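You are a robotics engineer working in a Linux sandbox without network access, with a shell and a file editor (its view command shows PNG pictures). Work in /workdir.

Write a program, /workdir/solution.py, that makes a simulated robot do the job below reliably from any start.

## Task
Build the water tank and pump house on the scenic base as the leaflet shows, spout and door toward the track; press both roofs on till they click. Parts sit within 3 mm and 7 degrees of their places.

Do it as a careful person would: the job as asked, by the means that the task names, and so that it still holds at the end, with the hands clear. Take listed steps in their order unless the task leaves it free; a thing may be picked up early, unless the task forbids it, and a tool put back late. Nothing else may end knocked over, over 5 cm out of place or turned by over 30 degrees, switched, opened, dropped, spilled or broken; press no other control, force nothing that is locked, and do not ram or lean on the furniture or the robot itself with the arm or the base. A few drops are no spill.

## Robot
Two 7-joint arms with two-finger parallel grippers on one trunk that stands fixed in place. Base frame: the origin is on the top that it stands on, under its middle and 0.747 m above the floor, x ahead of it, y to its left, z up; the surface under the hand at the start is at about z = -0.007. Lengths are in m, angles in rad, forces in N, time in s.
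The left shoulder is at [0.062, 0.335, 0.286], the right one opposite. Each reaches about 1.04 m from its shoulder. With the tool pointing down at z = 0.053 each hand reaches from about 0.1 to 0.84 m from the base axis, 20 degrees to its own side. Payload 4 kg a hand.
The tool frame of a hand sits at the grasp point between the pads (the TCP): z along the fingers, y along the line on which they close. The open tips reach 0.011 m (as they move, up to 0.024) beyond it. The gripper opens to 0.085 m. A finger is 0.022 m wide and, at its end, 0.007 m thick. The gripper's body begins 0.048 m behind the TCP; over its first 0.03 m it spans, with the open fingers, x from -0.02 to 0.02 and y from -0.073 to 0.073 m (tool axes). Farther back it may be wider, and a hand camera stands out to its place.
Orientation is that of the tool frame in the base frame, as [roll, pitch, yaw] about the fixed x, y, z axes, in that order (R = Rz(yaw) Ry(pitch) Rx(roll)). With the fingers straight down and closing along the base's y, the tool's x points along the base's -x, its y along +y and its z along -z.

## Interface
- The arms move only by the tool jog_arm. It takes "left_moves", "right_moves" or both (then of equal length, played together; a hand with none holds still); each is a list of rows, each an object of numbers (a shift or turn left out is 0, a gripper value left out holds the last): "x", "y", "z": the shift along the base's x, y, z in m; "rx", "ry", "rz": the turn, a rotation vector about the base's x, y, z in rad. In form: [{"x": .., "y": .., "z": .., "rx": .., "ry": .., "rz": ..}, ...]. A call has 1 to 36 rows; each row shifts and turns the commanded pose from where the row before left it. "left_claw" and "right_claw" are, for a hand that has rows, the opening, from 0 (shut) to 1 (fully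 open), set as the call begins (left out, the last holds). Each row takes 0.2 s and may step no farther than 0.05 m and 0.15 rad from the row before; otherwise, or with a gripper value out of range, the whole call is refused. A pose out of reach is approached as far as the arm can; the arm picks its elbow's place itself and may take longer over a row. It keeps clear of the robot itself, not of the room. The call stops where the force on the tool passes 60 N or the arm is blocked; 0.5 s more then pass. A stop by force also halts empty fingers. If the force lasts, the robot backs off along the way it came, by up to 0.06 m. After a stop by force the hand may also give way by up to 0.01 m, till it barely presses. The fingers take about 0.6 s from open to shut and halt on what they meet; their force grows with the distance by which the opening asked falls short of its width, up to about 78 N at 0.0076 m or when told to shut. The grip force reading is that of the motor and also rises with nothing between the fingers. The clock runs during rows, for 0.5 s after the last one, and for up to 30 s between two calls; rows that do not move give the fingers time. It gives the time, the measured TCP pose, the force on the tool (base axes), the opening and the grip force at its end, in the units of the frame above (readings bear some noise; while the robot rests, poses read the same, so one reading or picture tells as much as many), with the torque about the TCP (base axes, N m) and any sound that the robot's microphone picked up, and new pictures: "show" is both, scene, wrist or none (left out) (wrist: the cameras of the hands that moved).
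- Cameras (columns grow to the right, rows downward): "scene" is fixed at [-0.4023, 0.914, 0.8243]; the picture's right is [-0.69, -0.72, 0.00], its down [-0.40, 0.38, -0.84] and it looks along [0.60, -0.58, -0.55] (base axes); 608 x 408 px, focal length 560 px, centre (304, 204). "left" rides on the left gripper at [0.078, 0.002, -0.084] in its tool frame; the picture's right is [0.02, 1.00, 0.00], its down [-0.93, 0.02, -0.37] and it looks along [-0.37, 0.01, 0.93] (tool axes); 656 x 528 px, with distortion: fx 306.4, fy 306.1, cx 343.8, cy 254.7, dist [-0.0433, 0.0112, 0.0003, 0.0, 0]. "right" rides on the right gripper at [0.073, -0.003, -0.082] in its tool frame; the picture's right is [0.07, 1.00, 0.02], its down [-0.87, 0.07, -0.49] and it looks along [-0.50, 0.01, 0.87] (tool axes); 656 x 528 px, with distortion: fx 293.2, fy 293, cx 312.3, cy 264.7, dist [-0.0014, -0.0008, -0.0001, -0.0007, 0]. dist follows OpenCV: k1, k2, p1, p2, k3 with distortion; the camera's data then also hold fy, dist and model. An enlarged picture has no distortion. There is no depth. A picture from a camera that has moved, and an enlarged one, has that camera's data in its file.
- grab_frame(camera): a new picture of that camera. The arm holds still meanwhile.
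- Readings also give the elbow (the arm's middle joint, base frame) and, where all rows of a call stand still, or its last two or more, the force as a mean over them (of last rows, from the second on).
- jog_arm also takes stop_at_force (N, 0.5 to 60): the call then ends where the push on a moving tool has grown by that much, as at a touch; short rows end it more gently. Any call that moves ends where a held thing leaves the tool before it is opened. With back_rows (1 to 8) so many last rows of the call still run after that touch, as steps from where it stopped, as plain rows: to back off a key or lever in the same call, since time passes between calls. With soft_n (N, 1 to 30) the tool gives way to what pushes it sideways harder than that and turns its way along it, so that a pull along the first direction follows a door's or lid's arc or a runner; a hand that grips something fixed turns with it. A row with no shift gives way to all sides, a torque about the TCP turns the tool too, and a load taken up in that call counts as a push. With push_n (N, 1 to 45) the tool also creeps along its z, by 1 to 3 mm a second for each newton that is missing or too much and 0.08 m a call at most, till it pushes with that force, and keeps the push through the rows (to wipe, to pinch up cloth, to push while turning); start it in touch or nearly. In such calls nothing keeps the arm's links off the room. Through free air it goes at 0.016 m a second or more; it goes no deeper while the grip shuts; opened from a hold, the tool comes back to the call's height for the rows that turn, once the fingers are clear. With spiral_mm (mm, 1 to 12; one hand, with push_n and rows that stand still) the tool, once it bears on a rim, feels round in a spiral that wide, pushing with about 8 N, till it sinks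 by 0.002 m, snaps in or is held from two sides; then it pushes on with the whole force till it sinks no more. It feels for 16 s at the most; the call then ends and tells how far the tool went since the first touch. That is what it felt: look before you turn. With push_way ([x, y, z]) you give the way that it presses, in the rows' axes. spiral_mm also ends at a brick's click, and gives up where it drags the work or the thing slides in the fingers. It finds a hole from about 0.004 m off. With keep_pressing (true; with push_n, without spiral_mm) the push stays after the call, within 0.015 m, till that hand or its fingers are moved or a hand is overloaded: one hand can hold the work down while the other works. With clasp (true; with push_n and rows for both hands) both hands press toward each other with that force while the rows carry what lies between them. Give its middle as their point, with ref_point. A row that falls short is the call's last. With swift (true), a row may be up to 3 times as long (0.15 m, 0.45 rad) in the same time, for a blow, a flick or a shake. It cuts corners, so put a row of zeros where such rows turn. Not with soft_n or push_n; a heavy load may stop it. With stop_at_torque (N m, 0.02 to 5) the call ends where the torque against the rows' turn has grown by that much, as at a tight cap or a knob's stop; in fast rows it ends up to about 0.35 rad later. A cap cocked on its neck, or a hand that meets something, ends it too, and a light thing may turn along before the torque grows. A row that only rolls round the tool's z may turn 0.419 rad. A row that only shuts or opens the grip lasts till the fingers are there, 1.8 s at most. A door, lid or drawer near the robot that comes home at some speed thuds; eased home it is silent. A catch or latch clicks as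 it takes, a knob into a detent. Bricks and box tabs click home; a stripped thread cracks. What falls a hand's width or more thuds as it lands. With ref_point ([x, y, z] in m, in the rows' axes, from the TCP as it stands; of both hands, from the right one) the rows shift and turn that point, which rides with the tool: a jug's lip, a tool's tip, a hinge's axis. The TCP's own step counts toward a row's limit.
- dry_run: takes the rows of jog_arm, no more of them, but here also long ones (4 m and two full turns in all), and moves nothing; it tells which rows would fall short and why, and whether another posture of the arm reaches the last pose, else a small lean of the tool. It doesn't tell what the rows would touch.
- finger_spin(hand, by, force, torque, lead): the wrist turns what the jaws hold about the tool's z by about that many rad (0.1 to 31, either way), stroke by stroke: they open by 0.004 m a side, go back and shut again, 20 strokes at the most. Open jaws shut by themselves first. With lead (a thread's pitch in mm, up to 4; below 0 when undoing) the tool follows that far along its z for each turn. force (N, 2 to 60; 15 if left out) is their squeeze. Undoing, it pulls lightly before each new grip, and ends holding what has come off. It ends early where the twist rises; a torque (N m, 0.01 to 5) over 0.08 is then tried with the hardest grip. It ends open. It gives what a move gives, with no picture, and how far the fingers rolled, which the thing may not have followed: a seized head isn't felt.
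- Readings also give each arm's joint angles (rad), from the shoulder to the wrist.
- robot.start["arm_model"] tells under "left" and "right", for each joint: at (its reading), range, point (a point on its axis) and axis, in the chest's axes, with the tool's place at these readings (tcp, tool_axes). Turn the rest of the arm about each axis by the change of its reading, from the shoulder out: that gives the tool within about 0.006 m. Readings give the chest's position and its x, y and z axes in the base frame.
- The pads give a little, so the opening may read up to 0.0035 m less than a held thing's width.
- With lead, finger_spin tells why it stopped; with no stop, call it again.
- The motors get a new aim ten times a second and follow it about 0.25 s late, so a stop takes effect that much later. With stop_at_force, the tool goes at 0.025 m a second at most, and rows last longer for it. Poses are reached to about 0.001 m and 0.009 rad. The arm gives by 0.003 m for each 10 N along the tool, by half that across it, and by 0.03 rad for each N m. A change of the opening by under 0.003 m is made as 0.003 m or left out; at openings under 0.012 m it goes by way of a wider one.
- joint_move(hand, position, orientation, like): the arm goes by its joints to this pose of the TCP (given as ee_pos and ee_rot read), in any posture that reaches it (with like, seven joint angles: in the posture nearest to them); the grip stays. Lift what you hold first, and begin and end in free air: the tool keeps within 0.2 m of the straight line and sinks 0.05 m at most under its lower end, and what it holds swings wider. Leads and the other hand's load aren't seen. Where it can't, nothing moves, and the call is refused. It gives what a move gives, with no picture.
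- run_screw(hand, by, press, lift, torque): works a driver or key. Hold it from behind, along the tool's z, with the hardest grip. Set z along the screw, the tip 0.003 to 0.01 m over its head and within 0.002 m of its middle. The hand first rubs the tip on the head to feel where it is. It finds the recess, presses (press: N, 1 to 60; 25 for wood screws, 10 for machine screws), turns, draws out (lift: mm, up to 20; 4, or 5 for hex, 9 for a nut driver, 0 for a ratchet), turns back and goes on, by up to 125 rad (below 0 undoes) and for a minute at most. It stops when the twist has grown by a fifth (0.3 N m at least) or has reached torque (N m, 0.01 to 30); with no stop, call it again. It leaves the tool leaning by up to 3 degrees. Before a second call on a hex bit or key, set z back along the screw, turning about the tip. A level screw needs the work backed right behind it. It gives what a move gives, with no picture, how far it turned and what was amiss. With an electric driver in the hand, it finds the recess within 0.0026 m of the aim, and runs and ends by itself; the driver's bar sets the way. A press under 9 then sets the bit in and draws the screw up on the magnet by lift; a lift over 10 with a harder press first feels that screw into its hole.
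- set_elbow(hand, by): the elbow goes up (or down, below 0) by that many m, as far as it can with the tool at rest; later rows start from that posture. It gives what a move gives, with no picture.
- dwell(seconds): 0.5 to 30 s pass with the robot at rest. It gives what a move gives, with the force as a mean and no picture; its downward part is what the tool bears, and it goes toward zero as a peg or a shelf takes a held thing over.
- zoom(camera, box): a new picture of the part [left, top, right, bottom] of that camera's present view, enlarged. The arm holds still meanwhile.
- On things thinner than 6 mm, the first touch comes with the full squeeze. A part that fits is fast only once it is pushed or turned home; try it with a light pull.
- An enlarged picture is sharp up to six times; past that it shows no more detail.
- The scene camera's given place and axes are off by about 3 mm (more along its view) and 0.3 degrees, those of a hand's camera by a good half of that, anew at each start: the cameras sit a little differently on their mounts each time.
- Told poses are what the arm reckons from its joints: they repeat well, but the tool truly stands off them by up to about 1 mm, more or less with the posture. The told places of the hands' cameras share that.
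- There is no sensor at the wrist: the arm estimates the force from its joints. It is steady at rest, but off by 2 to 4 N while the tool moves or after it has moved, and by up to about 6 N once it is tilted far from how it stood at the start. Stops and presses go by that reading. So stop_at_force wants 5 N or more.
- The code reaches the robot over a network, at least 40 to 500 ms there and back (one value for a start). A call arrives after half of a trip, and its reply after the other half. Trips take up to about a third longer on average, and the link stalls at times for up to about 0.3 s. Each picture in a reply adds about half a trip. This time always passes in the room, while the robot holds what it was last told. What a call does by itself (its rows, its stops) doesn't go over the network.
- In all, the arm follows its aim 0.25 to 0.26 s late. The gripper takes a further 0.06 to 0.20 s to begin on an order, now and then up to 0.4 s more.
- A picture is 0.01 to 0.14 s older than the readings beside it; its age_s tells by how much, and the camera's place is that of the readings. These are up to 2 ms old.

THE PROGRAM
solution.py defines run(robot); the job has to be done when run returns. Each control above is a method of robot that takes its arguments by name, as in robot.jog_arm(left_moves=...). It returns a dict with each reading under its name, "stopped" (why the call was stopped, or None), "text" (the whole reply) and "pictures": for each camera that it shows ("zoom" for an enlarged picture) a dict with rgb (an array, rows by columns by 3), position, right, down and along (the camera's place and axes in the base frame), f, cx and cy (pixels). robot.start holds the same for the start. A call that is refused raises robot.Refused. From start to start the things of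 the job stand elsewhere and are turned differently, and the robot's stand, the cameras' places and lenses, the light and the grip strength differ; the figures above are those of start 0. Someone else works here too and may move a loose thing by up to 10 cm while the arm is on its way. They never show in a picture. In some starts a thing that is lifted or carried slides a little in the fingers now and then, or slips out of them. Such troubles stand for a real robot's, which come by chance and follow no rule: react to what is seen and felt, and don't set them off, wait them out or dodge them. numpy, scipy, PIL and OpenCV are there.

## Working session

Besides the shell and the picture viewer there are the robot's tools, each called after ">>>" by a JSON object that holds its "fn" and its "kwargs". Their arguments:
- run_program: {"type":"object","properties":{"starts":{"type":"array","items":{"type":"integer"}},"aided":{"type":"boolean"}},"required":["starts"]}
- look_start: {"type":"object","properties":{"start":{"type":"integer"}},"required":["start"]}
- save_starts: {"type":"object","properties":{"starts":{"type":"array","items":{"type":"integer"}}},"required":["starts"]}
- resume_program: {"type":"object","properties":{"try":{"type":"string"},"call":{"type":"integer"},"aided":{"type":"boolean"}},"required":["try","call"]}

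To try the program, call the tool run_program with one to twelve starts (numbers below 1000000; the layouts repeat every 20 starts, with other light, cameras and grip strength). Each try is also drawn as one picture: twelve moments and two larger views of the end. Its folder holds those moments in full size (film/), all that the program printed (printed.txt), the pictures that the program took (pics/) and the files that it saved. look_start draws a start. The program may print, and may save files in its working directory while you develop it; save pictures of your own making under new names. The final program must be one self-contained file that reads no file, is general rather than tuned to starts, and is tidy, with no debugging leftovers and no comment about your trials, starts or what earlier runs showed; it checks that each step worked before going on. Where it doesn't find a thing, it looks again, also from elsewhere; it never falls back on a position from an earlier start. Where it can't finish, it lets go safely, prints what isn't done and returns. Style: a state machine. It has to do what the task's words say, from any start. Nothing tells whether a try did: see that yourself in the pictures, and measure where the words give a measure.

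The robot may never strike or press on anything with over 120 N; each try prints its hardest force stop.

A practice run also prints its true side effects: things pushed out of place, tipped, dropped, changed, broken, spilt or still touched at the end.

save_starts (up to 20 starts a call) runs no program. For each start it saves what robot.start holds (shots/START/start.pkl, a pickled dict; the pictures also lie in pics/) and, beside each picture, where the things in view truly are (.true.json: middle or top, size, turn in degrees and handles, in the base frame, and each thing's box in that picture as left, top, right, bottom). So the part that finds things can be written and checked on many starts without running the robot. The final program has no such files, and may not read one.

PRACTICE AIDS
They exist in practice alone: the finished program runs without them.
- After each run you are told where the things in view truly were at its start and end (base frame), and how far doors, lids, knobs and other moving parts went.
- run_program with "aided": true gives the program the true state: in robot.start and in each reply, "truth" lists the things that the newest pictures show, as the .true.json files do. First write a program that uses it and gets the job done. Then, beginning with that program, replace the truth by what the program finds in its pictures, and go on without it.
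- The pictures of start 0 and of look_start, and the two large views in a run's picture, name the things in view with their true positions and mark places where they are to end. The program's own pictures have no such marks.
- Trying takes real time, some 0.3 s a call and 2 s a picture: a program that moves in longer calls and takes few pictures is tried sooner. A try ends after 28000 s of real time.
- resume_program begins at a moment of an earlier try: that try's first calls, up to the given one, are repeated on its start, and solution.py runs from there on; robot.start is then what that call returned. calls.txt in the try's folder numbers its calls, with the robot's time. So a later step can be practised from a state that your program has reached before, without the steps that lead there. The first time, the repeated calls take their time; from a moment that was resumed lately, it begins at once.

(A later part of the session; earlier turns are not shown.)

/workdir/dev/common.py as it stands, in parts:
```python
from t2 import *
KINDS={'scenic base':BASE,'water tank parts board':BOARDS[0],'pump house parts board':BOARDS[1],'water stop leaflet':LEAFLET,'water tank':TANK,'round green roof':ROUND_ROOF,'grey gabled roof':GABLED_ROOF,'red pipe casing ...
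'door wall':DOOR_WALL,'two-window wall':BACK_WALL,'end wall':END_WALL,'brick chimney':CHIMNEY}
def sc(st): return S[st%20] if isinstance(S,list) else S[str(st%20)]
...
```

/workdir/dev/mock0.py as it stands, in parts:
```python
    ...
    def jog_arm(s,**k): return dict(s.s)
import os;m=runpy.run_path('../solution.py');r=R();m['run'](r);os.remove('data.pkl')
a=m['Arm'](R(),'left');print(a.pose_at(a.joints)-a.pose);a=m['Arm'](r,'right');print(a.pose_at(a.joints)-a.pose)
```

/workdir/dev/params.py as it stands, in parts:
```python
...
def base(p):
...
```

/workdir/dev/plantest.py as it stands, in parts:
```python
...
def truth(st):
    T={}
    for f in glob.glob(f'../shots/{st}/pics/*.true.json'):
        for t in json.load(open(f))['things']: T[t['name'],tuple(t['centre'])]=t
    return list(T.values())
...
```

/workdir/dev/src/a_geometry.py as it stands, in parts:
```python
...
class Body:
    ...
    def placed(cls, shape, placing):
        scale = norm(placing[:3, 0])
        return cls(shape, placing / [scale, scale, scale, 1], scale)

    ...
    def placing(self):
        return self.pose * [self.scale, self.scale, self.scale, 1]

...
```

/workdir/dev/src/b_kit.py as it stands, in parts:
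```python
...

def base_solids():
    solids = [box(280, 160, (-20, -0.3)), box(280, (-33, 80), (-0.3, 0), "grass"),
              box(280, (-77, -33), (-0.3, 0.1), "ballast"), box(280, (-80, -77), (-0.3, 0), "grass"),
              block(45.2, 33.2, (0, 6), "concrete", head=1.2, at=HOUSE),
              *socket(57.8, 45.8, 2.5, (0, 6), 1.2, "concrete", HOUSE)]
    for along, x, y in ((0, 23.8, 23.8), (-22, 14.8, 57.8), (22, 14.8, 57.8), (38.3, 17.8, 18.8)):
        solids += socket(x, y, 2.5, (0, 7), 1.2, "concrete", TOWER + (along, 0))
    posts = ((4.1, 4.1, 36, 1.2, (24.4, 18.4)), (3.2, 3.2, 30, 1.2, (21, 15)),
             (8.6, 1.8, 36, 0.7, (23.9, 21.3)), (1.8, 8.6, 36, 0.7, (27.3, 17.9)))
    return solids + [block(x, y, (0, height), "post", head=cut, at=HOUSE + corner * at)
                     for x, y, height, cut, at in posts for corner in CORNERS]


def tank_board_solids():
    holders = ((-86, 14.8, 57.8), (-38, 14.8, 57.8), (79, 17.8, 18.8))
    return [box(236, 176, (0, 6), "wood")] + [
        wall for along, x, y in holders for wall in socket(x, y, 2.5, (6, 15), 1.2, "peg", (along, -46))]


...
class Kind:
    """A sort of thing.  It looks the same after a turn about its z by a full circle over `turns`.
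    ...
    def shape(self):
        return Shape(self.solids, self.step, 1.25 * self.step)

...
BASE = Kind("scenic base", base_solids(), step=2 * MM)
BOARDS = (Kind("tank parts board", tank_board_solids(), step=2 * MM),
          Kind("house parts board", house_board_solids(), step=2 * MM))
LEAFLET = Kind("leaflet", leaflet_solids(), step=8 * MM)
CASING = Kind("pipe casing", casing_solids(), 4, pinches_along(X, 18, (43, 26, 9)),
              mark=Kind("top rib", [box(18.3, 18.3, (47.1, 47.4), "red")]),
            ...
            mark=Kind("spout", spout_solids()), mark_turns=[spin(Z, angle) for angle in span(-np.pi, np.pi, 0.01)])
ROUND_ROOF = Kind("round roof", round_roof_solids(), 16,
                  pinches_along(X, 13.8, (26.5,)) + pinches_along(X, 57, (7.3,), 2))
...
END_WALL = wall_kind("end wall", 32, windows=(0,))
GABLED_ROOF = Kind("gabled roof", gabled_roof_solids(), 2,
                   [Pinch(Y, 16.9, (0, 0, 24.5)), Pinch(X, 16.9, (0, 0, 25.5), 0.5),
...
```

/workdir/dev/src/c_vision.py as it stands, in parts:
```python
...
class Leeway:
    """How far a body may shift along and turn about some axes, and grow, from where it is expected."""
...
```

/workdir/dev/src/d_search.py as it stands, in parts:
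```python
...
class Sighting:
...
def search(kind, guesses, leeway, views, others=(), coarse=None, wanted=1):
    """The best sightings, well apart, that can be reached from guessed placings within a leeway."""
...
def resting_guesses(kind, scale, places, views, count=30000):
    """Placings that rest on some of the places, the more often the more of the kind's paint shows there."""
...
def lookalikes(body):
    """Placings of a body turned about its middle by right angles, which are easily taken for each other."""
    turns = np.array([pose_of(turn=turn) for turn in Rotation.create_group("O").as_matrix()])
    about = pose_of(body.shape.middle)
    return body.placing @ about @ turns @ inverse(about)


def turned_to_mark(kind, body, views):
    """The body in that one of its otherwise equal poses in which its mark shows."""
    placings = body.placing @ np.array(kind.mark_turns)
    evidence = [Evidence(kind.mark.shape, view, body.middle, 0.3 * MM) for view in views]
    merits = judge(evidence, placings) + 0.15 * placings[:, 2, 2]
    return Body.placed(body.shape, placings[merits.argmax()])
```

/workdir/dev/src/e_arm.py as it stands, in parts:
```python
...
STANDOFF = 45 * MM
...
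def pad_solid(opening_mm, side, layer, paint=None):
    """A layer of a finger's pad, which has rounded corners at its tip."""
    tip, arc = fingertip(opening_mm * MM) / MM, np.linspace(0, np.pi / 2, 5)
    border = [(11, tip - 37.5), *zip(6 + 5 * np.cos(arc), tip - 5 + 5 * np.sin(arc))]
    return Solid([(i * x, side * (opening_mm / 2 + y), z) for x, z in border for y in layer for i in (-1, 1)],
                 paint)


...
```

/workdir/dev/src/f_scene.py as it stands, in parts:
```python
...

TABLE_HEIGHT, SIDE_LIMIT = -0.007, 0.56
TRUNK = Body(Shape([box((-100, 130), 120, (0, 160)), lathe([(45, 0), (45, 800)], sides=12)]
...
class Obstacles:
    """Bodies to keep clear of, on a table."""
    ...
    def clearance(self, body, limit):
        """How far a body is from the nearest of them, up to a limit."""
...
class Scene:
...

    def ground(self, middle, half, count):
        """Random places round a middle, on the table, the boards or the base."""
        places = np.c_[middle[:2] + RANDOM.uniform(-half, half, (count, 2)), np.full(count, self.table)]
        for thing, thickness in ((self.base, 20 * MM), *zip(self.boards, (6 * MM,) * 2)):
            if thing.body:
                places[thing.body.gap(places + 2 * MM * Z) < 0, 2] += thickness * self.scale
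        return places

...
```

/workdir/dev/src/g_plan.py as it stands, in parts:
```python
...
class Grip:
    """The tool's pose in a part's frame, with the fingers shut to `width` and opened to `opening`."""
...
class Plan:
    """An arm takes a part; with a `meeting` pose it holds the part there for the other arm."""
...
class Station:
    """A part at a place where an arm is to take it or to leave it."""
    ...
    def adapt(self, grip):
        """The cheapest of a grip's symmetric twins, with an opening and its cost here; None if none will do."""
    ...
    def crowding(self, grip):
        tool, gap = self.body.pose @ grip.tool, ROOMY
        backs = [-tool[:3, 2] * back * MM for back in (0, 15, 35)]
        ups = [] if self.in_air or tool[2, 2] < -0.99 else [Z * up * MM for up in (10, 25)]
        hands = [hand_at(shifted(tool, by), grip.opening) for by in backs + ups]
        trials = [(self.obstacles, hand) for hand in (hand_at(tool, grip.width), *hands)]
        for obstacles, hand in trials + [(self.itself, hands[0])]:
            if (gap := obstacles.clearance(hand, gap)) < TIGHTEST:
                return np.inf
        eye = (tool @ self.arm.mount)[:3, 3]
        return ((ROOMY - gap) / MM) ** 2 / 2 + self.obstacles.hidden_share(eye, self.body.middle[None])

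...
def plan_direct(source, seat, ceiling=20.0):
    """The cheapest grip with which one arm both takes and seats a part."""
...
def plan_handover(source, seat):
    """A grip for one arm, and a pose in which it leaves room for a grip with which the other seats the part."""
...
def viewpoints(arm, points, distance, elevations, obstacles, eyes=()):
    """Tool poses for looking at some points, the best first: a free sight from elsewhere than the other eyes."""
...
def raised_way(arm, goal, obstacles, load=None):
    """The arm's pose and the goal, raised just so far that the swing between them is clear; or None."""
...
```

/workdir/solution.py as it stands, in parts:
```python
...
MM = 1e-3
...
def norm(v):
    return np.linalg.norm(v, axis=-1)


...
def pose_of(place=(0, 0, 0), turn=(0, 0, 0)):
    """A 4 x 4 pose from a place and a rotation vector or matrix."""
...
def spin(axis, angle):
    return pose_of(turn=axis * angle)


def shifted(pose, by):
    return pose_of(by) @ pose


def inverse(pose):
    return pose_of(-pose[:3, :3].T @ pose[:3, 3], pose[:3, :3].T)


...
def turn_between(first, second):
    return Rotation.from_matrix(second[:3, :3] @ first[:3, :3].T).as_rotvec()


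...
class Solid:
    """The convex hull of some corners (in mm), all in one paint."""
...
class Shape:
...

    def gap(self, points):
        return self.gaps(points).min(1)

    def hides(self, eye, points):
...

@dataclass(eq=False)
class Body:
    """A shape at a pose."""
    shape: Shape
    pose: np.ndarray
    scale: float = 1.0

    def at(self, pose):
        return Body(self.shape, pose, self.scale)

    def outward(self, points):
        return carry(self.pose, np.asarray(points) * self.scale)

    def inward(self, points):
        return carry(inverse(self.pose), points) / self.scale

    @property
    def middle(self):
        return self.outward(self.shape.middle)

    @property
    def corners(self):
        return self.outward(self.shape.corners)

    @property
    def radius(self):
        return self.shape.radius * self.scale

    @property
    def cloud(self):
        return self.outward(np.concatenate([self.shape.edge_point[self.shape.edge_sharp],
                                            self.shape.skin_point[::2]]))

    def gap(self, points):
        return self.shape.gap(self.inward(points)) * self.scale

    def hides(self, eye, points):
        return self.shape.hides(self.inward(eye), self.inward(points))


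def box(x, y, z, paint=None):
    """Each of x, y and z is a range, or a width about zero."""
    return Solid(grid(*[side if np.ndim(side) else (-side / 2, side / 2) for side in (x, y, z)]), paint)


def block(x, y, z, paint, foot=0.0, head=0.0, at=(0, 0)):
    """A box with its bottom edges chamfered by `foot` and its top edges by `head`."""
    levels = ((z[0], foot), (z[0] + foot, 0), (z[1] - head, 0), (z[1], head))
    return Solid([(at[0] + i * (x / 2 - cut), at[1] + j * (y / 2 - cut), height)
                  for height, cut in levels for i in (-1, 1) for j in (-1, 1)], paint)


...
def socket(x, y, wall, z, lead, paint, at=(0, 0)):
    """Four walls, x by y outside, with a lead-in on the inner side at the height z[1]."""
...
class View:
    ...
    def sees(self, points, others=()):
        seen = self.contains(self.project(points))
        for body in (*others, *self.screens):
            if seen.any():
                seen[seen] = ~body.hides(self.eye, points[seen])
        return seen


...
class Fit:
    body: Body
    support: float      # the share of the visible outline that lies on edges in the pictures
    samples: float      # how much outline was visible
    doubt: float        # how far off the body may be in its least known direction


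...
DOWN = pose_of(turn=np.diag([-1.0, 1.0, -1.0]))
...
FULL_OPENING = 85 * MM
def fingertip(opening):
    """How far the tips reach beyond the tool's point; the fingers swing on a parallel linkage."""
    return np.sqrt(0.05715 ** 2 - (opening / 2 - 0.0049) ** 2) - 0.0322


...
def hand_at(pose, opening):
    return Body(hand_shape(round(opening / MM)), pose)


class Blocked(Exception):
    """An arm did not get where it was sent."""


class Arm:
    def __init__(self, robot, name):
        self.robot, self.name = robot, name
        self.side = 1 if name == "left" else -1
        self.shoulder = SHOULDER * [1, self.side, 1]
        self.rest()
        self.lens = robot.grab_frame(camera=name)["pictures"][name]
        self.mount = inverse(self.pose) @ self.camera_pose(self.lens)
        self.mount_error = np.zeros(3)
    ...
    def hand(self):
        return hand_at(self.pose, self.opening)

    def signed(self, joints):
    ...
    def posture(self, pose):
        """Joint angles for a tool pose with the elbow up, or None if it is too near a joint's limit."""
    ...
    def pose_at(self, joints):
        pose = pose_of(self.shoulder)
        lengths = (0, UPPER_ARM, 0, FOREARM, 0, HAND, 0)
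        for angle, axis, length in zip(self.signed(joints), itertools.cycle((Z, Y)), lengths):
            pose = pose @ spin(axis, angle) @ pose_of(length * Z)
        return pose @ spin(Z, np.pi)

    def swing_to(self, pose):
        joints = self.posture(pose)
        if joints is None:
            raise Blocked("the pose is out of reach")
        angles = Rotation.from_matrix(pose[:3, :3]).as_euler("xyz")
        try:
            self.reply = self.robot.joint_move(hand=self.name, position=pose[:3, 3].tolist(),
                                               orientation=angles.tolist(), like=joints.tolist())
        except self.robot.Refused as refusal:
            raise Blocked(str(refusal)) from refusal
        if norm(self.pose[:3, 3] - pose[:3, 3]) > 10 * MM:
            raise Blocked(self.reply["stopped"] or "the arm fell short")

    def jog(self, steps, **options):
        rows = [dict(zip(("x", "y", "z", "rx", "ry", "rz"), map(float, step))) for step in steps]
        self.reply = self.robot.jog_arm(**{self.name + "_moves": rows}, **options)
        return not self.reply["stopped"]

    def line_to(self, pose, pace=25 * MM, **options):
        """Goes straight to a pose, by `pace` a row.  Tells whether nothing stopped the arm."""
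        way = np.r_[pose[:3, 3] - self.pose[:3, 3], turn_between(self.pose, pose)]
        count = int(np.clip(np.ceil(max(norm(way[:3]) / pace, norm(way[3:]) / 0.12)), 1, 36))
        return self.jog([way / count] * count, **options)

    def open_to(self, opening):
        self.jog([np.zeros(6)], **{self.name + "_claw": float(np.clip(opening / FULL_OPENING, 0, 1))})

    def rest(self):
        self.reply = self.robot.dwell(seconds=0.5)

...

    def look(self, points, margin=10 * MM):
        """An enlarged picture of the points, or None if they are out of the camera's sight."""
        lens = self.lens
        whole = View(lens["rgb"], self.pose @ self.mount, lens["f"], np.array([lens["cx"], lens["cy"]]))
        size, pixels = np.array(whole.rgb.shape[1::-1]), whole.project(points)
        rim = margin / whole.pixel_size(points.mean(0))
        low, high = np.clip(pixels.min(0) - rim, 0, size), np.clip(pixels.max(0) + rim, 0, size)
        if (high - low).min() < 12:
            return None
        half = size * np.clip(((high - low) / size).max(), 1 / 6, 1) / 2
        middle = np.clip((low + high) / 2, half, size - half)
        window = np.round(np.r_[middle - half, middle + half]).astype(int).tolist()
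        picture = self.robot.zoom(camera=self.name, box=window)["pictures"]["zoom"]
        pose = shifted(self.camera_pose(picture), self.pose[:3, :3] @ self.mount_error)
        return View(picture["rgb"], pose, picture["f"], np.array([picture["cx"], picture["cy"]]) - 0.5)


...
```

```bash
cd /workdir/dev && python3 - <<'E'
def sub(p,a,b,n=1):
    t=open(p).read(); assert t.count(a)>=1,(p,a); open(p,'w').write(t.replace(a,b))
open('ed.py','w').write('''def sub(p,a,b):
    import glob
    p=glob.glob(f'/workdir/dev/src/{p}_*.py')[0] if len(p)==1 else p
    t=open(p).read(); assert t.count(a)==1,(p,t.count(a),a); open(p,'w').write(t.replace(a,b))
def between(p,a,b,new):
    """replace from the start of a up to (not including) b"""
    import glob
    p=glob.glob(f'/workdir/dev/src/{p}_*.py')[0] if len(p)==1 else p
    t=open(p).read(); assert t.count(a)==1,(p,t.count(a),a); i=t.index(a); j=t.index(b,i+len(a)) if b else len(t); open(p,'w').write(t[:i]+new+t[j:])
''')
from ed import *
between('b','def base_solids','def tank_board_solids','''def tower_site_solids():
    sockets = ((0, 23.8, 23.8), (-22, 14.8, 57.8), (22, 14.8, 57.8), (38.3, 17.8, 18.8))
    return [wall for along, x, y in sockets for wall in socket(x, y, 2.5, (0, 7), 1.2, "concrete", (along, 0))]


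def house_site_solids():
    posts = ((4.1, 4.1, 36, 1.2, (24.4, 18.4)), (3.2, 3.2, 30, 1.2, (21, 15)),
             (8.6, 1.8, 36, 0.7, (23.9, 21.3)), (1.8, 8.6, 36, 0.7, (27.3, 17.9)))
    return [block(45.2, 33.2, (0, 6), "concrete", head=1.2), *socket(57.8, 45.8, 2.5, (0, 6), 1.2, "concrete"),
            *[block(x, y, (0, height), "post", head=cut, at=corner * at)
              for x, y, height, cut, at in posts for corner in CORNERS]]


def base_solids():
    sites = [Solid(solid.corners / MM + (*place, 0), solid.paint)
             for place, solids in ((TOWER, tower_site_solids()), (HOUSE, house_site_solids())) for solid in solids]
    return [box(280, 160, (-20, -0.3)), box(280, (-33, 80), (-0.3, 0), "grass"),
            box(280, (-77, -33), (-0.3, 0.1), "ballast"), box(280, (-80, -77), (-0.3, 0), "grass"), *sites]


''')
sub('b','BOARDS = (','''TOWER_SITE, HOUSE_SITE = Kind("tank footings", tower_site_solids()), Kind("house footings", house_site_solids())
BOARDS = (''')
between('f','@dataclass(eq=False)\nclass Step','TABLE_HEIGHT, SIDE','''@dataclass(eq=False)
class Step:
    """A part goes `depth` mm deep into its seat, till its foot is at `place` on another thing."""
    kind: Kind
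    on: Kind
    place: tuple
    depth: float = 0.0
    turn: float = 0.0
    clicks: bool = False


SITES = (Step(TOWER_SITE, BASE, (*TOWER, 0)), Step(HOUSE_SITE, BASE, (*HOUSE, 0)))
STEPS = (
    Step(CASING, TOWER_SITE, (0, 0, 0), 7),
    Step(FRAME, TOWER_SITE, (-22, 0, 0), 7),
    Step(FRAME, TOWER_SITE, (22, 0, 0), 7),
    Step(PLATFORM, TOWER_SITE, (0, 0, 47), 5),
    Step(TANK, PLATFORM, (0, 0, 8.4), 4),
    Step(ROUND_ROOF, TANK, (0, 0, 42), 6, clicks=True),
    Step(LADDER, TOWER_SITE, (38.3, 0, 0), 7),
    Step(DOOR_WALL, HOUSE_SITE, (0, -18.5, 0), 36),
    Step(BACK_WALL, HOUSE_SITE, (0, 18.5, 0), 36),
    Step(END_WALL, HOUSE_SITE, (-24.5, 0, 0), 36, turn=np.pi / 2),
    Step(END_WALL, HOUSE_SITE, (24.5, 0, 0), 36, turn=np.pi / 2),
    Step(GABLED_ROOF, HOUSE_SITE, (0, 0, 31.2), 5, clicks=True),
    Step(CHIMNEY, GABLED_ROOF, (0, 0, 20.7), 5),
)


def step_under(step):
    return next(other for other in SITES + STEPS if other.kind is step.on)


''')
between('f','@dataclass(eq=False)\nclass Thing',None,'''@dataclass(eq=False)
class Thing:
    """A thing on the table.  While it has no body, it is sought, first of all near `last_seen`."""
    kind: Kind
    body: Body = None
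    last_seen: np.ndarray = None
    seated_by: Step = None

    def lose(self):
        self.body, self.last_seen = None, self.body.middle


class Scene:
    def __init__(self):
        self.base, self.leaflet = Thing(BASE), Thing(LEAFLET)
        self.boards = [Thing(kind) for kind in BOARDS]
        self.parts = sorted((Thing(step.kind) for step in STEPS), key=lambda part: -part.kind.shape.area)
        self.things = [self.base, *self.boards, *self.parts, self.leaflet]
        self.scale, self.table = None, TABLE_HEIGHT

    def bodies(self, *but):
        return [thing.body for thing in self.things if thing.body and thing not in but]

    def obstacles(self, *but, hands=()):
        unseen = [] if self.leaflet.body else [UNSEEN_BACK]
        return Obstacles([TRUNK, *unseen, *self.bodies(*but), *hands], self.table)

    def seat(self, step):
        """The step's part as it is to stand."""
        under = self.base.body if step.on is BASE else self.seat(step_under(step))
        place = pose_of(np.multiply(step.place, MM * self.scale), step.turn * Z)
        return Body(step.kind.shape, under.pose @ place, self.scale)

    def put(self, thing, body):
        """Notes where a thing is.  What is seated on the base goes with it."""
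        thing.body = body
        if self.scale is None:
            self.scale, self.table = body.scale, body.corners[:, 2].min()
        for part in self.parts:
            if part.seated_by and self.base.body:
                part.body = self.seat(part.seated_by)

    def ground(self, middle, half, count):
        """Random places round a middle, on the table, the boards or the base."""
        places = np.c_[middle[:2] + RANDOM.uniform(-half, half, (count, 2)), np.full(count, self.table)]
        for thing, thickness in zip((self.base, *self.boards), (20 * MM, 6 * MM, 6 * MM)):
            if thing.body:
                places[thing.body.gap(places + 2 * MM * Z) < 0, 2] += thickness * self.scale
        return places

    def sight(self, thing, guesses, leeway, views):
        """The best sighting of a thing from some guessed placings."""
        sightings = search(thing.kind, np.reshape(guesses, (-1, 4, 4)), leeway, views, self.bodies(thing))
        log("sight", thing.kind, sightings, views, guesses, leeway, self.bodies(thing))  # LOG
        return sightings[0] if sightings else Sighting(thing.body, 0.0)

    def seek(self, thing, middle, half, views):
        """The best sighting of a thing that rests anywhere round a middle."""
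        places = self.ground(middle, half, 60000)
        scale = 1.0 if thing is self.leaflet else self.scale or 1.0
        if thing in self.parts:
            guesses = resting_guesses(thing.kind, scale, places, views)
            rough = self.sight(thing, guesses, Leeway((10, 10, 3), (0.1, 0.1, 0.5)), views)
            return self.examine(thing, rough.body, views) if rough.quality > FAINT else rough
        places[:, 2] = self.table
        leeway = Leeway((30, 30, 1), (0, 0, 0.3)) if self.scale else Leeway((30, 30, 10), (0, 0, 0.3), 0.08)
        return self.sight(thing, resting_guesses(thing.kind, scale, places[:20000], views, 20000), leeway, views)

    def examine(self, part, body, views):
        """The sighting of a part that lies about where a body does, in whichever way round."""
        sighting = self.sight(part, lookalikes(body), Leeway(2, 0.05), views)
        if part.kind.mark and sighting.quality > FAINT:
            marked = turned_to_mark(part.kind, sighting.body, views)
            sighting = self.sight(part, marked.placing, Leeway(0.5, 0.02), views)
        return sighting

    def follow(self, thing, views):
        """Brings a thing's place up to date.  Tells whether it was still about there."""
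        turn = 2 * MM / thing.body.radius
        sighting = self.sight(thing, thing.body.placing, Leeway((3, 3, 0.7), (0, 0, turn)), views)
        if sighting.quality > FAINT:
            self.put(thing, sighting.body)
        return sighting.quality > FAINT

    def refresh(self, views, *but):
        """Follows the loose things that the views show, and loses those that are gone."""
        for thing in self.things:
            if thing.body and not thing.seated_by and thing not in (self.leaflet, *but):
                points, others = thing.body.spread(30), self.bodies(thing)
                showing = [view for view in views if view.sees(points, others).mean() > 0.7]
                if showing and not self.follow(thing, showing):
                    thing.lose()

    def register(self, step, views):
        """Shifts the base to where the first view shows the step's seat, and the other views to agree."""
        under = self.seat(step_under(step))
        others = [part.body for part in self.parts if part.body and part.kind is not step.on]
        found = [search(step.on, under.placing[None], Leeway((2, 2, 0.6)), [view], others)[0] for view in views]
        for view, each in zip(views, found):  # LOG
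            log("register", step.on, [each], [view], under.placing, Leeway((2, 2, 0.6)), others)  # LOG
        if min(sighting.quality for sighting in found) < FAINT:
            return False
        shifts = [sighting.body.middle - under.middle for sighting in found]
        self.put(self.base, self.base.body.at(shifted(self.base.body.pose, shifts[0])))
        for view, shift in zip(views, shifts):
            view.pose = shifted(view.pose, shifts[0] - shift)
        return True
''')
sub('f','TABLE_HEIGHT, SIDE_LIMIT = -0.007, 0.56','FAINT, CLEAR = 0.36, 0.58\nTABLE_HEIGHT, SIDE_LIMIT = -0.007, 0.56')
sub('a','''    def gap(self, points):
        return self.shape.gap(self.inward(points)) * self.scale
''','''    def spread(self, count):
        """A few points from all over the skin."""
        skin = self.shape.skin_point
        return self.outward(skin[np.linspace(0, len(skin) - 1, count).astype(int)])

    def gap(self, points):
        return self.shape.gap(self.inward(points)) * self.scale
''')
between('g','        trials = [(self','        eye = (tool','''        for hand in (hand_at(tool, grip.width), *hands):
            if (gap := self.obstacles.clearance(hand, gap)) < TIGHTEST:
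                return np.inf
        if self.itself.clearance(hands[0], ROOMY) < 1.2 * MM:
            return np.inf
''')
between('e','    def swing_to','    def jog','''    def swing_to(self, pose, joints=None, halvings=2):
        """Goes to a pose by the joints, by way of the middle posture if the whole swing is refused."""
        joints = self.posture(pose) if joints is None else joints
        angles = Rotation.from_matrix(pose[:3, :3]).as_euler("xyz")
        try:
            self.reply = self.robot.joint_move(hand=self.name, position=pose[:3, 3].tolist(),
                                               orientation=angles.tolist(), like=joints.tolist())
        except self.robot.Refused as refusal:
            if not halvings:
                raise Setback(str(refusal)) from refusal
            middle = (self.joints + joints) / 2
            self.swing_to(self.pose_at(middle), middle, halvings - 1)
            self.swing_to(pose, joints, halvings - 1)
        if norm(self.pose[:3, 3] - pose[:3, 3]) > 10 * MM:
            raise Setback(self.reply["stopped"] or "the arm fell short")

''')
between('e','class Blocked','class Arm','''class Setback(Exception):
    """Something did not go as planned."""


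''')
sub('e','''    def look(self, points''','''    def calibrate(self):
        """Measures how far the camera sits off its told place, by where it sees the finger pads."""
        self.open_to(60 * MM)
        self.rest()
        pads = Kind("pads", [pad_solid(self.opening / MM, side, layer, paint) for side in (-1, 1)
                             for layer, paint in (((0.07, 1.65), "black"), ((1.65, 6.68), "slate"))])
        view = replace(self.look(carry(self.pose, pads.shape.corners), 4 * MM), screens=[])
        sighting = search(pads, self.pose[None], Leeway(2.5), [view])[0]
        log("pads", pads, [sighting], [view], self.pose)  # LOG
        self.mount_error = self.mount_error - carry(inverse(self.pose), sighting.body.pose[:3, 3])

    def look(self, points''')
sub('e','''"""An enlarged picture of the points, or None if they are out of the camera's sight."""''','''"""An enlarged picture of the points and a margin round them."""''')
sub('e','''        if (high - low).min() < 12:
            return None
''','')
sub('e','''        return hand_at(self.pose, self.opening)
''','''        return hand_at(self.pose, self.opening, fine=True)
''')
E
cat > src/h_build.py <<'E'
from src.g_plan import *  # DEV


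# ---------------------------------------------------------------------------------------------
# The state machine
# ---------------------------------------------------------------------------------------------

PATCHES = [np.array([0.33, y, 0.0]) for y in (0.0, 0.3, -0.3)]
PATCH_HALF = 0.21
SQUEEZE, HOVER = 5 * MM, 4 * MM
TOUCH = 8.0
PRESSES = (15.0, 25.0, 35.0, 45.0)
PATIENCE = 10


class State(Enum):
    PREPARE = auto()
    CHOOSE = auto()
    SURVEY = auto()
    INSPECT = auto()
    PLAN = auto()
    TAKE = auto()
    HAND_OVER = auto()
    CARRY = auto()
    ALIGN = auto()
    INSERT = auto()
    PRESS = auto()
    RELEASE = auto()
    CHECK = auto()
    RECOVER = auto()
    FINISH = auto()
    END = auto()


class Build:
    """Each state has a method of its name, which does the state's work and returns the next state."""

    def __init__(self, robot):
        self.arms = [Arm(robot, "left"), Arm(robot, "right")]
        self.scene = Scene()
        self.steps = list(STEPS)
        self.worker = self.arms[0]
        self.part = self.chosen = self.grip = None
        self.setbacks = 0

    def run(self, state=State.PREPARE):
        while state is not State.END:
            log_state(self, state)  # LOG
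            try:
                state = getattr(self, state.name.lower())()
            except Setback as setback:
                print(f"{state.name.lower()}: {setback}")
                self.setbacks += 1
                state = State.RECOVER if self.setbacks < PATIENCE else State.FINISH

    # Helpers

    @property
    def step(self):
        return self.steps[0]

    @property
    def seat(self):
        return self.scene.seat(self.step)

    @property
    def helper(self):
        return self.other(self.worker)

    def other(self, arm):
        return self.arms[arm is self.arms[0]]

    def arms_by_side(self, place):
        return sorted(self.arms, key=lambda arm: -arm.side * place[1])

    def held(self):
        """The part in the worker's fingers, where it is now."""
        self.part.body = self.part.body.at(self.worker.pose @ inverse(self.grip.tool))
        return self.part.body

    def still_holds(self):
        return abs(self.worker.opening - self.grip.width) < 2.5 * MM

    def over_seat(self, height):
        """The tool pose that holds the part at a height over its seat."""
        return shifted(self.seat.pose @ self.grip.tool, height * Z)

    def obstacles_for(self, arm, hands=()):
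        if self.grip:
            self.held()
        own_load = [self.part] if self.grip and arm is self.worker else []
        return self.scene.obstacles(*own_load, hands=[self.other(arm).hand, *hands])

    def travel(self, arm, goal):
        load = self.held() if self.grip and arm is self.worker else None
        ends = raised_way(arm, goal, self.obstacles_for(arm), load)
        if ends is None:
            raise Setback("there is no clear way")
        self.glide(arm, ends[0])
        arm.swing_to(ends[1])
        self.glide(arm, goal)

    @staticmethod
    def glide(arm, goal):
        """A straight move on which nothing should be touched."""
        if norm(goal[:3, 3] - arm.pose[:3, 3]) > 3 * MM and not arm.line_to(goal, stop_at_force=1.5 * TOUCH):
            raise Setback(arm.reply["stopped"])

    def park(self, arm):
        goal = shifted(spin(Z, arm.side * np.pi / 2) @ DOWN, (0.38, 0.42 * arm.side, 0.3))
        if norm(goal[:3, 3] - arm.pose[:3, 3]) > 10 * MM:
            self.travel(arm, goal)

    def go_to_see(self, arm, points, distance, elevations, eyes=(), hands=()):
        if arm.opening < FULL_OPENING - 3 * MM:
            arm.open_to(FULL_OPENING)
        for pose in viewpoints(arm, points, distance, elevations, self.obstacles_for(arm, hands), eyes)[:5]:
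            try:
                self.travel(arm, pose)
                return arm.rest()
            except Setback as setback:
                print(f"viewpoint: {setback}")
        raise Setback("there is no free viewpoint")

    def views_of_patch(self, middle):
        arm = self.helper if self.grip else self.arms_by_side(middle)[0]
        self.park(self.other(arm))
        square, views = np.c_[CORNERS, np.zeros(4)] * PATCH_HALF / 2, []
        for _ in range(2):
            self.go_to_see(arm, middle + square + 0.03 * Z, 0.39, (1.05,), [view.eye for view in views])
            views += [arm.look(middle + tile + square, 15 * MM) for tile in square]
        return views + [arm.look(middle[None], 1.0)]

    def views_of_seat(self, body):
        """Pictures from both hands of a body and of what it is to sit on, made to agree on the latter."""
        points = np.r_[body.corners, self.scene.seat(step_under(self.step)).corners]
        views = [arm.look(points, 5 * MM) for arm in (self.worker, self.helper)]
        views[1].screens += views[0].screens
        if not self.scene.register(self.step, views):
            raise Setback(f"the {self.step.on.name} did not show where expected")
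        return views

    def measure_grip(self, views):
        leeway = Leeway((3, 1, 3), (0.02, 0.08, 0.04), axes=self.worker.pose[:3, :3])
        sighting = self.scene.sight(self.part, self.held().placing, leeway, views)
        if sighting.quality < FAINT or not self.still_holds():
            raise Setback(f"the {self.part.kind.name} is not in the fingers as expected")
        self.part.body = sighting.body
        self.grip.tool = inverse(sighting.body.pose) @ self.worker.pose

    def grasp(self, arm, grip, leeway):
        """Comes up to the part, aims by a last look, and shuts the fingers on it."""
        part = self.part
        self.travel(arm, part.body.pose @ grip.tool @ pose_of(-STANDOFF * Z))
        arm.rest()
        sighting = self.scene.sight(part, part.body.placing, leeway, [arm.look(part.body.corners)])
        if sighting.quality < FAINT:
            raise Setback(f"the {part.kind.name} is no longer where it was")
        part.body, tool = sighting.body, sighting.body.pose @ grip.tool
        arm.open_to(grip.opening)
        self.glide(arm, tool @ pose_of(-20 * MM * Z))
        arm.line_to(tool, pace=2.5 * MM, stop_at_force=TOUCH)
        if norm(arm.pose[:3, 3] - tool[:3, 3]) < 3 * MM:
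            arm.open_to(grip.width - SQUEEZE)
            arm.rest()
        if abs(arm.opening - grip.width) > 2 * MM:
            self.let_go(arm, grip.opening)
            raise Setback(f"the fingers missed the {part.kind.name}")

    @staticmethod
    def let_go(arm, opening):
        arm.open_to(opening)
        arm.line_to(arm.pose @ pose_of(-STANDOFF * Z), pace=8 * MM)

    # States

    def prepare(self):
        for arm in reversed(self.arms):
            self.park(arm)
            arm.calibrate()
        return State.SURVEY

    def choose(self):
        """Takes up the next step, with the nearest part of its kind."""
        if not self.steps:
            return State.FINISH
        parts = [part for part in self.scene.parts if part.kind is self.step.kind and not part.seated_by]
        if not self.scene.base.body or not any(part.body for part in parts):
            return State.SURVEY
        if self.grip:
            return State.CARRY
        self.part = min((part for part in parts if part.body),
                        key=lambda part: norm(part.body.middle - self.seat.middle))
        return State.INSPECT

    def survey(self):
        """Looks over the table for all the things that have no known place."""
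        scene, looks = self.scene, functools.cache(lambda *middle: self.views_of_patch(np.array(middle)))
        for thing in scene.things:
            if thing.body:
                continue
            best = Sighting(None, FAINT)
            for middle in scene.patches_for(thing, PATCHES):
                if thing is scene.leaflet:
                    sighting = scene.seek(thing, middle + 0.27 * X, PATCH_HALF, [looks(*each)[-1] for each in PATCHES])
                else:
                    sighting = scene.seek(thing, middle, PATCH_HALF, looks(*middle)[:-1])
                best = max(best, sighting, key=lambda each: each.quality)
                if best.quality > CLEAR:
                    break
            if best.body:
                scene.put(thing, best.body)
            elif thing is scene.base:
                raise Setback("the base was not found")
        if not any(part.body for part in scene.parts if part.kind is self.step.kind and not part.seated_by):
            raise Setback(f"the {self.step.kind.name} was not found")
        return State.CHOOSE

    def inspect(self):
        """Looks closely at the part and its neighbours from two sides."""
        part, close, wide = self.part, [], []
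        self.worker = self.arms_by_side(part.body.middle)[0]
        self.park(self.helper)
        for _ in range(2):
            self.go_to_see(self.worker, part.body.spread(40), 0.24, (0.85, 1.1), [view.eye for view in close])
            close.append(self.worker.look(part.body.corners, 15 * MM))
            wide.append(self.worker.look(part.body.corners, 90 * MM))
        sighting = self.scene.examine(part, part.body, close)
        if sighting.quality < (FAINT + CLEAR) / 2:
            part.lose()
            raise Setback(f"the {part.kind.name} is not where it seemed to be")
        part.body = sighting.body
        known = len(self.scene.bodies())
        self.scene.refresh(close + wide, part)
        if len(self.scene.bodies()) < known:
            raise Setback("something has been moved")
        return State.PLAN

    def plan(self):
        part, obstacles = self.part, self.scene.obstacles(self.part)
        arms = self.arms_by_side(part.body.middle)
        near, far = [Station(arm, part.kind, part.body, obstacles, TAKING_GAPS) for arm in arms]
        near_seat, far_seat = [Station(arm, part.kind, self.seat, obstacles, LEAVING_GAPS) for arm in arms]
        self.chosen = (plan_direct(near, near_seat) or plan_direct(far, far_seat)
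                       or plan_handover(near, far_seat) or plan_handover(far, near_seat))
        if not self.chosen:
            raise Setback(f"there is no room to grip the {part.kind.name}")
        log_plan(self)  # LOG
        return State.TAKE

    def take(self):
        self.worker = self.chosen.arm
        self.park(self.helper)
        self.grasp(self.worker, self.chosen.grip, Leeway((2, 2, 0.4), (0.005, 0.005, 0.02)))
        self.grip = self.chosen.grip
        self.glide(self.worker, shifted(self.worker.pose, 40 * MM * Z))
        return State.CARRY if self.chosen.meeting is None else State.HAND_OVER

    def hand_over(self):
        """Passes a part that could not be taken the right way round to the other hand."""
        giver, taker, part = self.worker, self.helper, self.part
        self.travel(giver, self.chosen.meeting @ self.grip.tool)
        self.go_to_see(taker, self.held().spread(40), 0.24, (0.2, 0.5, 0.8), [(giver.pose @ giver.mount)[:3, 3]])
        self.measure_grip([arm.look(part.body.corners, 15 * MM) for arm in (giver, taker)])
        source = Station(taker, part.kind, part.body, self.scene.obstacles(part, hands=[giver.hand]),
                         TAKING_GAPS, in_air=True)
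        plan = plan_direct(source, Station(taker, part.kind, self.seat, self.scene.obstacles(part), LEAVING_GAPS))
        if not plan:
            raise Setback(f"there is no room for the other hand on the {part.kind.name}")
        self.grasp(taker, plan.grip, Leeway(1, 0.01))
        opening, self.worker, self.grip = self.grip.opening, taker, plan.grip
        self.let_go(giver, opening)
        self.park(giver)
        return State.CARRY

    def carry(self):
        """Brings the part high over its seat, and the other hand to where it can watch."""
        scene, worker = self.scene, self.worker
        grip = Station(worker, self.part.kind, self.seat, scene.obstacles(self.part), LEAVING_GAPS).adapt(self.grip)
        if not grip:
            raise Setback(f"the {self.part.kind.name} cannot be seated as it is held")
        self.grip = grip
        top = max(thing.body.corners[:, 2].max() for thing in scene.things if thing.seated_by or thing is scene.base)
        self.travel(worker, self.over_seat(top + 20 * MM - self.seat.pose[2, 3]))
        entering = self.seat.at(shifted(self.seat.pose, self.step.depth * MM * Z))
        points = np.r_[entering.spread(40), scene.seat(step_under(self.step)).spread(30) + MM * Z]
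        self.go_to_see(self.helper, points, 0.27, (0.45, 0.6, 0.8), [(self.over_seat(0) @ worker.mount)[:3, 3]],
                       [hand_at(self.over_seat(0), grip.opening, fine=True)])
        worker.rest()
        own, side = worker.look(self.held().corners, 15 * MM), self.helper.look(points, 1.0)
        side.screens += own.screens
        if not scene.follow(scene.base, [side]):
            scene.base.lose()
            raise Setback("the base has been moved")
        self.measure_grip([own, side])
        return State.ALIGN

    def align(self):
        """Holds the part just over its seat, and corrects its pose by what both cameras show."""
        height = self.step.depth * MM * self.scene.scale + HOVER
        self.worker.line_to(self.over_seat(max(height, self.held().pose[2, 3] - self.seat.pose[2, 3])))
        self.glide(self.worker, self.over_seat(height))
        for _ in range(4):
            self.worker.rest()
            self.measure_grip(self.views_of_seat(self.held()))
            miss = norm(self.part.body.corners - self.seat.corners - height * Z).max()
            note(f"miss {miss / MM:.1f}")  # LOG
            self.worker.line_to(self.over_seat(height))
            if miss < 2.5 * MM:
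                return State.INSERT
        raise Setback(f"the {self.part.kind.name} would not line up with its seat")

    def insert(self):
        self.worker.line_to(self.over_seat(-MM), pace=1.3 * MM, stop_at_force=TOUCH)
        short = (self.held().pose[2, 3] - self.seat.pose[2, 3]) / (self.step.depth * MM)
        note(f"short {short * self.step.depth:.1f} F {self.worker.force}")  # LOG
        if short > (0.7 if self.step.clicks else 0.4):
            raise Setback(f"the {self.part.kind.name} caught on the way in")
        return State.PRESS if self.step.clicks else State.RELEASE

    def press(self):
        for force in PRESSES:
            if "click" in self.worker.reply["text"]:
                break
            self.worker.jog([np.zeros(6)] * 10, push_n=force, push_way=[0, 0, -1])
            note(f"press {force} {(self.held().pose[2, 3] - self.seat.pose[2, 3]) / MM:.1f} {self.worker.reply['text'][-200:]}")  # LOG
        return State.RELEASE

    def release(self):
        opening, self.grip = self.grip.opening, None
        self.part.body = self.seat
        self.let_go(self.worker, opening)
        return State.CHECK

    def check(self):
        """Looks whether the part sits in its place."""
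        self.worker.open_to(max(self.worker.opening, 50 * MM))
        self.worker.rest()
        views = self.views_of_seat(self.seat)
        sighting = self.scene.sight(self.part, self.seat.placing, Leeway(1.5, 0.04), views)
        self.part.body = sighting.body
        shift, turn = sighting.body.middle - self.seat.middle, turn_between(self.seat.pose, sighting.body.pose)
        log_check(self, sighting, shift, turn)  # LOG
        if sighting.quality < FAINT or norm(shift) > 1.8 * MM or norm(turn) > np.radians(4.5):
            raise Setback(f"the {self.part.kind.name} does not sit in its place")
        self.part.seated_by, self.part.body = self.step, self.seat
        self.steps.pop(0)
        self.setbacks = 0
        return State.CHOOSE

    def recover(self):
        """Lifts the working hand clear, and notes if it has lost its part."""
        self.worker.rest()
        if self.grip and not self.still_holds():
            self.held()
            self.part.lose()
            self.grip = None
        rise = np.clip(0.2 - self.worker.pose[2, 3], 0, 50 * MM)
        self.worker.line_to(shifted(self.worker.pose, rise * Z), pace=8 * MM)
        return State.CHOOSE if all(thing.body for thing in self.scene.things) else State.SURVEY

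    def finish(self):
        for arm in self.arms:
            try:
                self.park(arm)
            except Setback as setback:
                print(f"parking: {setback}")
        if self.steps:
            print("Not done:", ", ".join(step.kind.name for step in self.steps))
        else:
            print("The water tank and the pump house are built.")
        return State.END


def run(robot):
    Build(robot).run()
E
python3 - <<'E'
from ed import *
sub('f','''    def ground(self''','''    def patches_for(self, thing, patches):
        """The patches of the table in the order in which a thing is likely to lie in them."""
        order = [step.kind for step in STEPS]
        board = self.boards[order.index(thing.kind) > order.index(LADDER)] if thing in self.parts else thing
        if thing.last_seen is not None:
            likely = thing.last_seen
        elif board.body:
            likely = board.body.middle
        else:
            likely = patches[1 + self.boards.index(board)] if board in self.boards else patches[0]
        return sorted(patches, key=lambda middle: norm(middle - likely))

    def ground(self''')
E
cat > src/z_debug.py <<'E'
from src.h_build import *  # DEV
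import pickle, os, time, base64, traceback
np.set_printoptions(precision=1, suppress=True, linewidth=200)
CFG = {}
#CFG#
ALLK = {k.name: k for k in [BASE, LEAFLET, *BOARDS] + [s.kind for s in SITES + STEPS]}
TN = {'water tank parts board': 'tank parts board', 'pump house parts board': 'house parts board', 'water stop leaflet': 'leaflet', 'round green roof': 'round roof',
      'grey gabled roof': 'gabled roof', 'red pipe casing': 'pipe casing', 'white model ladder': 'ladder', 'brick chimney': 'chimney'}
class G: calls = 0; truth = {}; pics = {}; npic = 0; n = 0; f = None; t0 = time.time(); line = ''; t = 0
def wr(s):
    if G.f: G.f.write(s + '\n'); G.f.flush()
def note(s): wr('  # ' + s); G.line += ' | ' + s
def kname(b): return next((n for n, k in ALLK.items() if k.shape is b.shape), None)
def pack(b): return b and (kname(b), b.pose, b.scale)
def unpack(p): return p and Body(ALLK[p[0]].shape, p[1], p[2])
def centre(b): return b.outward((b.shape.corners.min(0) + b.shape.corners.max(0)) / 2)
def vs_truth(kind, b):
    ts = G.truth.get(kind.name)
    if not ts: return ''
    t = min(ts, key=lambda t: norm(t['centre'] - centre(b))); p = 360 / kind.turns
    y = np.degrees(np.arctan2(b.pose[1, 0], b.pose[0, 0])) - t['yaw']
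    return 'err %s yaw %.1f tilt %.0f/%d' % ((centre(b) - t['centre']) / MM, (y + p / 2) % p - p / 2, np.degrees(np.arccos(min(1, b.pose[2, 2]))), t['tilt'])
def log(tag, kind, sightings, views, guesses=None, leeway=None, others=()):
    if not G.f: return
    G.n += 1; g = np.reshape(guesses, (-1, 4, 4)); b = sightings[0].body if sightings else None
    vs = [dict(pic=v.rgb_no, pose=v.pose, focal=v.focal, centre=v.centre, screens=[(s.pose, round(2000 * abs(s.shape.solids[1].corners[:, 1]).min())) for s in v.screens]) for v in map(numbered, views)]
    pickle.dump(dict(tag=tag, kind=kind.name, found=[(pack(s.body), s.quality) for s in sightings], views=vs, guesses=g if len(g) < 100 else None,
                     leeway=leeway and vars(leeway), others=[pack(o) for o in others], truth=G.truth), open(f'm/{G.n}.pkl', 'wb'))
    moved = '' if len(g) > 1 or not b else 'moved %s %s' % ((b.middle - carry(g[0], b.shape.middle)) / MM, np.degrees(turn_between(Body.placed(b.shape, g[0]).pose, b.pose)))
    wr(f"  m{G.n} {tag} {kind.name} g{len(g)} p{vs[0]['pic']}+{len(vs)} q={' '.join('%.2f' % s.quality for s in sightings)} {moved} {vs_truth(kind, b) if b else ''}")
def numbered(v): v.rgb_no = G.pics[v.rgb[::50, ::50].tobytes()]; return v
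def log_state(b, state):
    wr(f'{state.name} call {G.calls} t={G.t:.0f} real={time.time() - G.t0:.0f} {b.steps[0].kind.name if b.steps else ""}')
    S = b.scene
    snap = dict(state=state.name, steps=len(b.steps), worker=b.arms.index(b.worker), part=b.part and S.things.index(b.part), grip=b.grip and vars(b.grip),
                chosen=b.chosen and (b.arms.index(b.chosen.arm), vars(b.chosen.grip), b.chosen.cost, b.chosen.meeting), scale=S.scale, table=S.table,
                things=[(pack(t.body), t.last_seen, t.seated_by and STEPS.index(t.seated_by) + 1) for t in S.things],
                arms=[(a.mount_error, a.mount, {k: v for k, v in a.reply.items() if k not in ('pictures', 'truth')}) for a in b.arms])
    if G.f: pickle.dump(snap, open(f's/{G.calls}_{state.name}.pkl', 'wb'))
    if state is State.CHOOSE and len(STEPS) - len(b.steps) >= CFG.get('stop', 99): raise KeyboardInterrupt
    if time.time() - G.t0 > CFG.get('limit', 3000) or (state is State.RECOVER and b.setbacks >= CFG.get('setbacks', 99)): raise KeyboardInterrupt
    if 'hook' in CFG: CFG['hook'](b, state)
def restore(b, z):
    S = b.scene; S.scale, S.table = z['scale'], z['table']; b.steps = b.steps[len(STEPS) - z['steps']:]; b.worker = b.arms[z['worker']]
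    for t, (p, l, s) in zip(S.things, z['things']): t.body, t.last_seen, t.seated_by = unpack(p), l, s and STEPS[s - 1]
    b.part = None if z['part'] is None else S.things[z['part']]; b.grip = z['grip'] and Grip(**z['grip'])
    c = z['chosen']; b.chosen = c and Plan(b.arms[c[0]], Grip(**c[1]), c[2], c[3])
    for a, e in zip(b.arms, z['arms']): a.mount_error = e[0]
    return State[z['state']]
def log_plan(b):
    p = b.chosen; g = p.grip; s = b.scene.scale; tip = carry(g.tool, fingertip(g.width) * Z) / MM / s
    note('%s c%.1f w%.0f+%.0f z%.0f o%.0f t%.0f%s' % (p.arm.name[0], p.cost, g.width / MM / s, (g.opening - g.width) / MM, tip[2], norm(tip[:2]), np.degrees(np.arccos(np.clip(-g.tool[2, 2], -1, 1))), '' if p.meeting is None else ' HANDOVER'))
def log_check(b, sighting, shift, turn):
    note(f'check q{sighting.quality:.2f} {shift / MM} {np.degrees(norm(turn)):.1f}')
    if CFG.get('verbose'): print(b.part.kind.name + G.line)
    wr('SUM ' + b.part.kind.name + G.line); G.line = ''
class Spy:
    def __init__(s, r): s.r = r; s.Refused = r.Refused; s.start = r.start
    def __getattr__(s, name):
        def call(**k):
            try: r = getattr(s.r, name)(**k)
            except s.Refused as e: wr(f'    REFUSED {name} {e}'); G.calls += 1; raise
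            G.calls += 1; new = {}
            for t in r.get('truth') or []: new.setdefault(TN.get(t['name'], t['name']), []).append(t)
            G.truth = {**G.truth, **new}
            if name == 'zoom':
                G.npic += 1; rgb = r['pictures']['zoom']['rgb']; G.pics[rgb[::50, ::50].tobytes()] = G.npic
            elif name in ('jog_arm', 'joint_move'):
                h = k.get('hand') or ('left' if 'left_moves' in k else 'right'); G.t = r['t']
                d = np.array([[row[a] for a in 'xyz'] for row in k.get(h + '_moves', [dict(x=0, y=0, z=0)])]).sum(0) / MM
                extra = {a: v for a, v in r.items() if not a.startswith(('left_', 'right_', 'chest')) and a not in ('t', 'text', 'pictures', 'truth', 'stopped')}
                opts = ' '.join(f'{a}={v:.2f}' for a, v in k.items() if isinstance(v, float))
                wr(f"    {G.calls} {name[:3]} {h[0]} {d if d.any() else ''} {opts} -> {np.array(r[h + '_ee_pos']) / MM} F{np.array(r[h + '_force'])} w{r[h + '_width'] / MM:.1f} g{r[h + '_grasp_force']:.0f} {r['stopped'] or ''} {extra or ''}")
                if r['stopped'] or 'push_n' in k or extra: open('texts.txt', 'a').write(f"--- {G.calls}\n{r['text']}\n")
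            return r
        return call
def run(robot):
    G.f = open('log.txt', 'w'); os.makedirs('m', exist_ok=True); os.makedirs('s', exist_ok=True); G.calls = CFG.get('call', 0); G.t0 = time.time()
    b = Build(Spy(robot))
    try: b.run(restore(b, pickle.loads(base64.b64decode(CFG['snap']))) if 'snap' in CFG else State.PREPARE)
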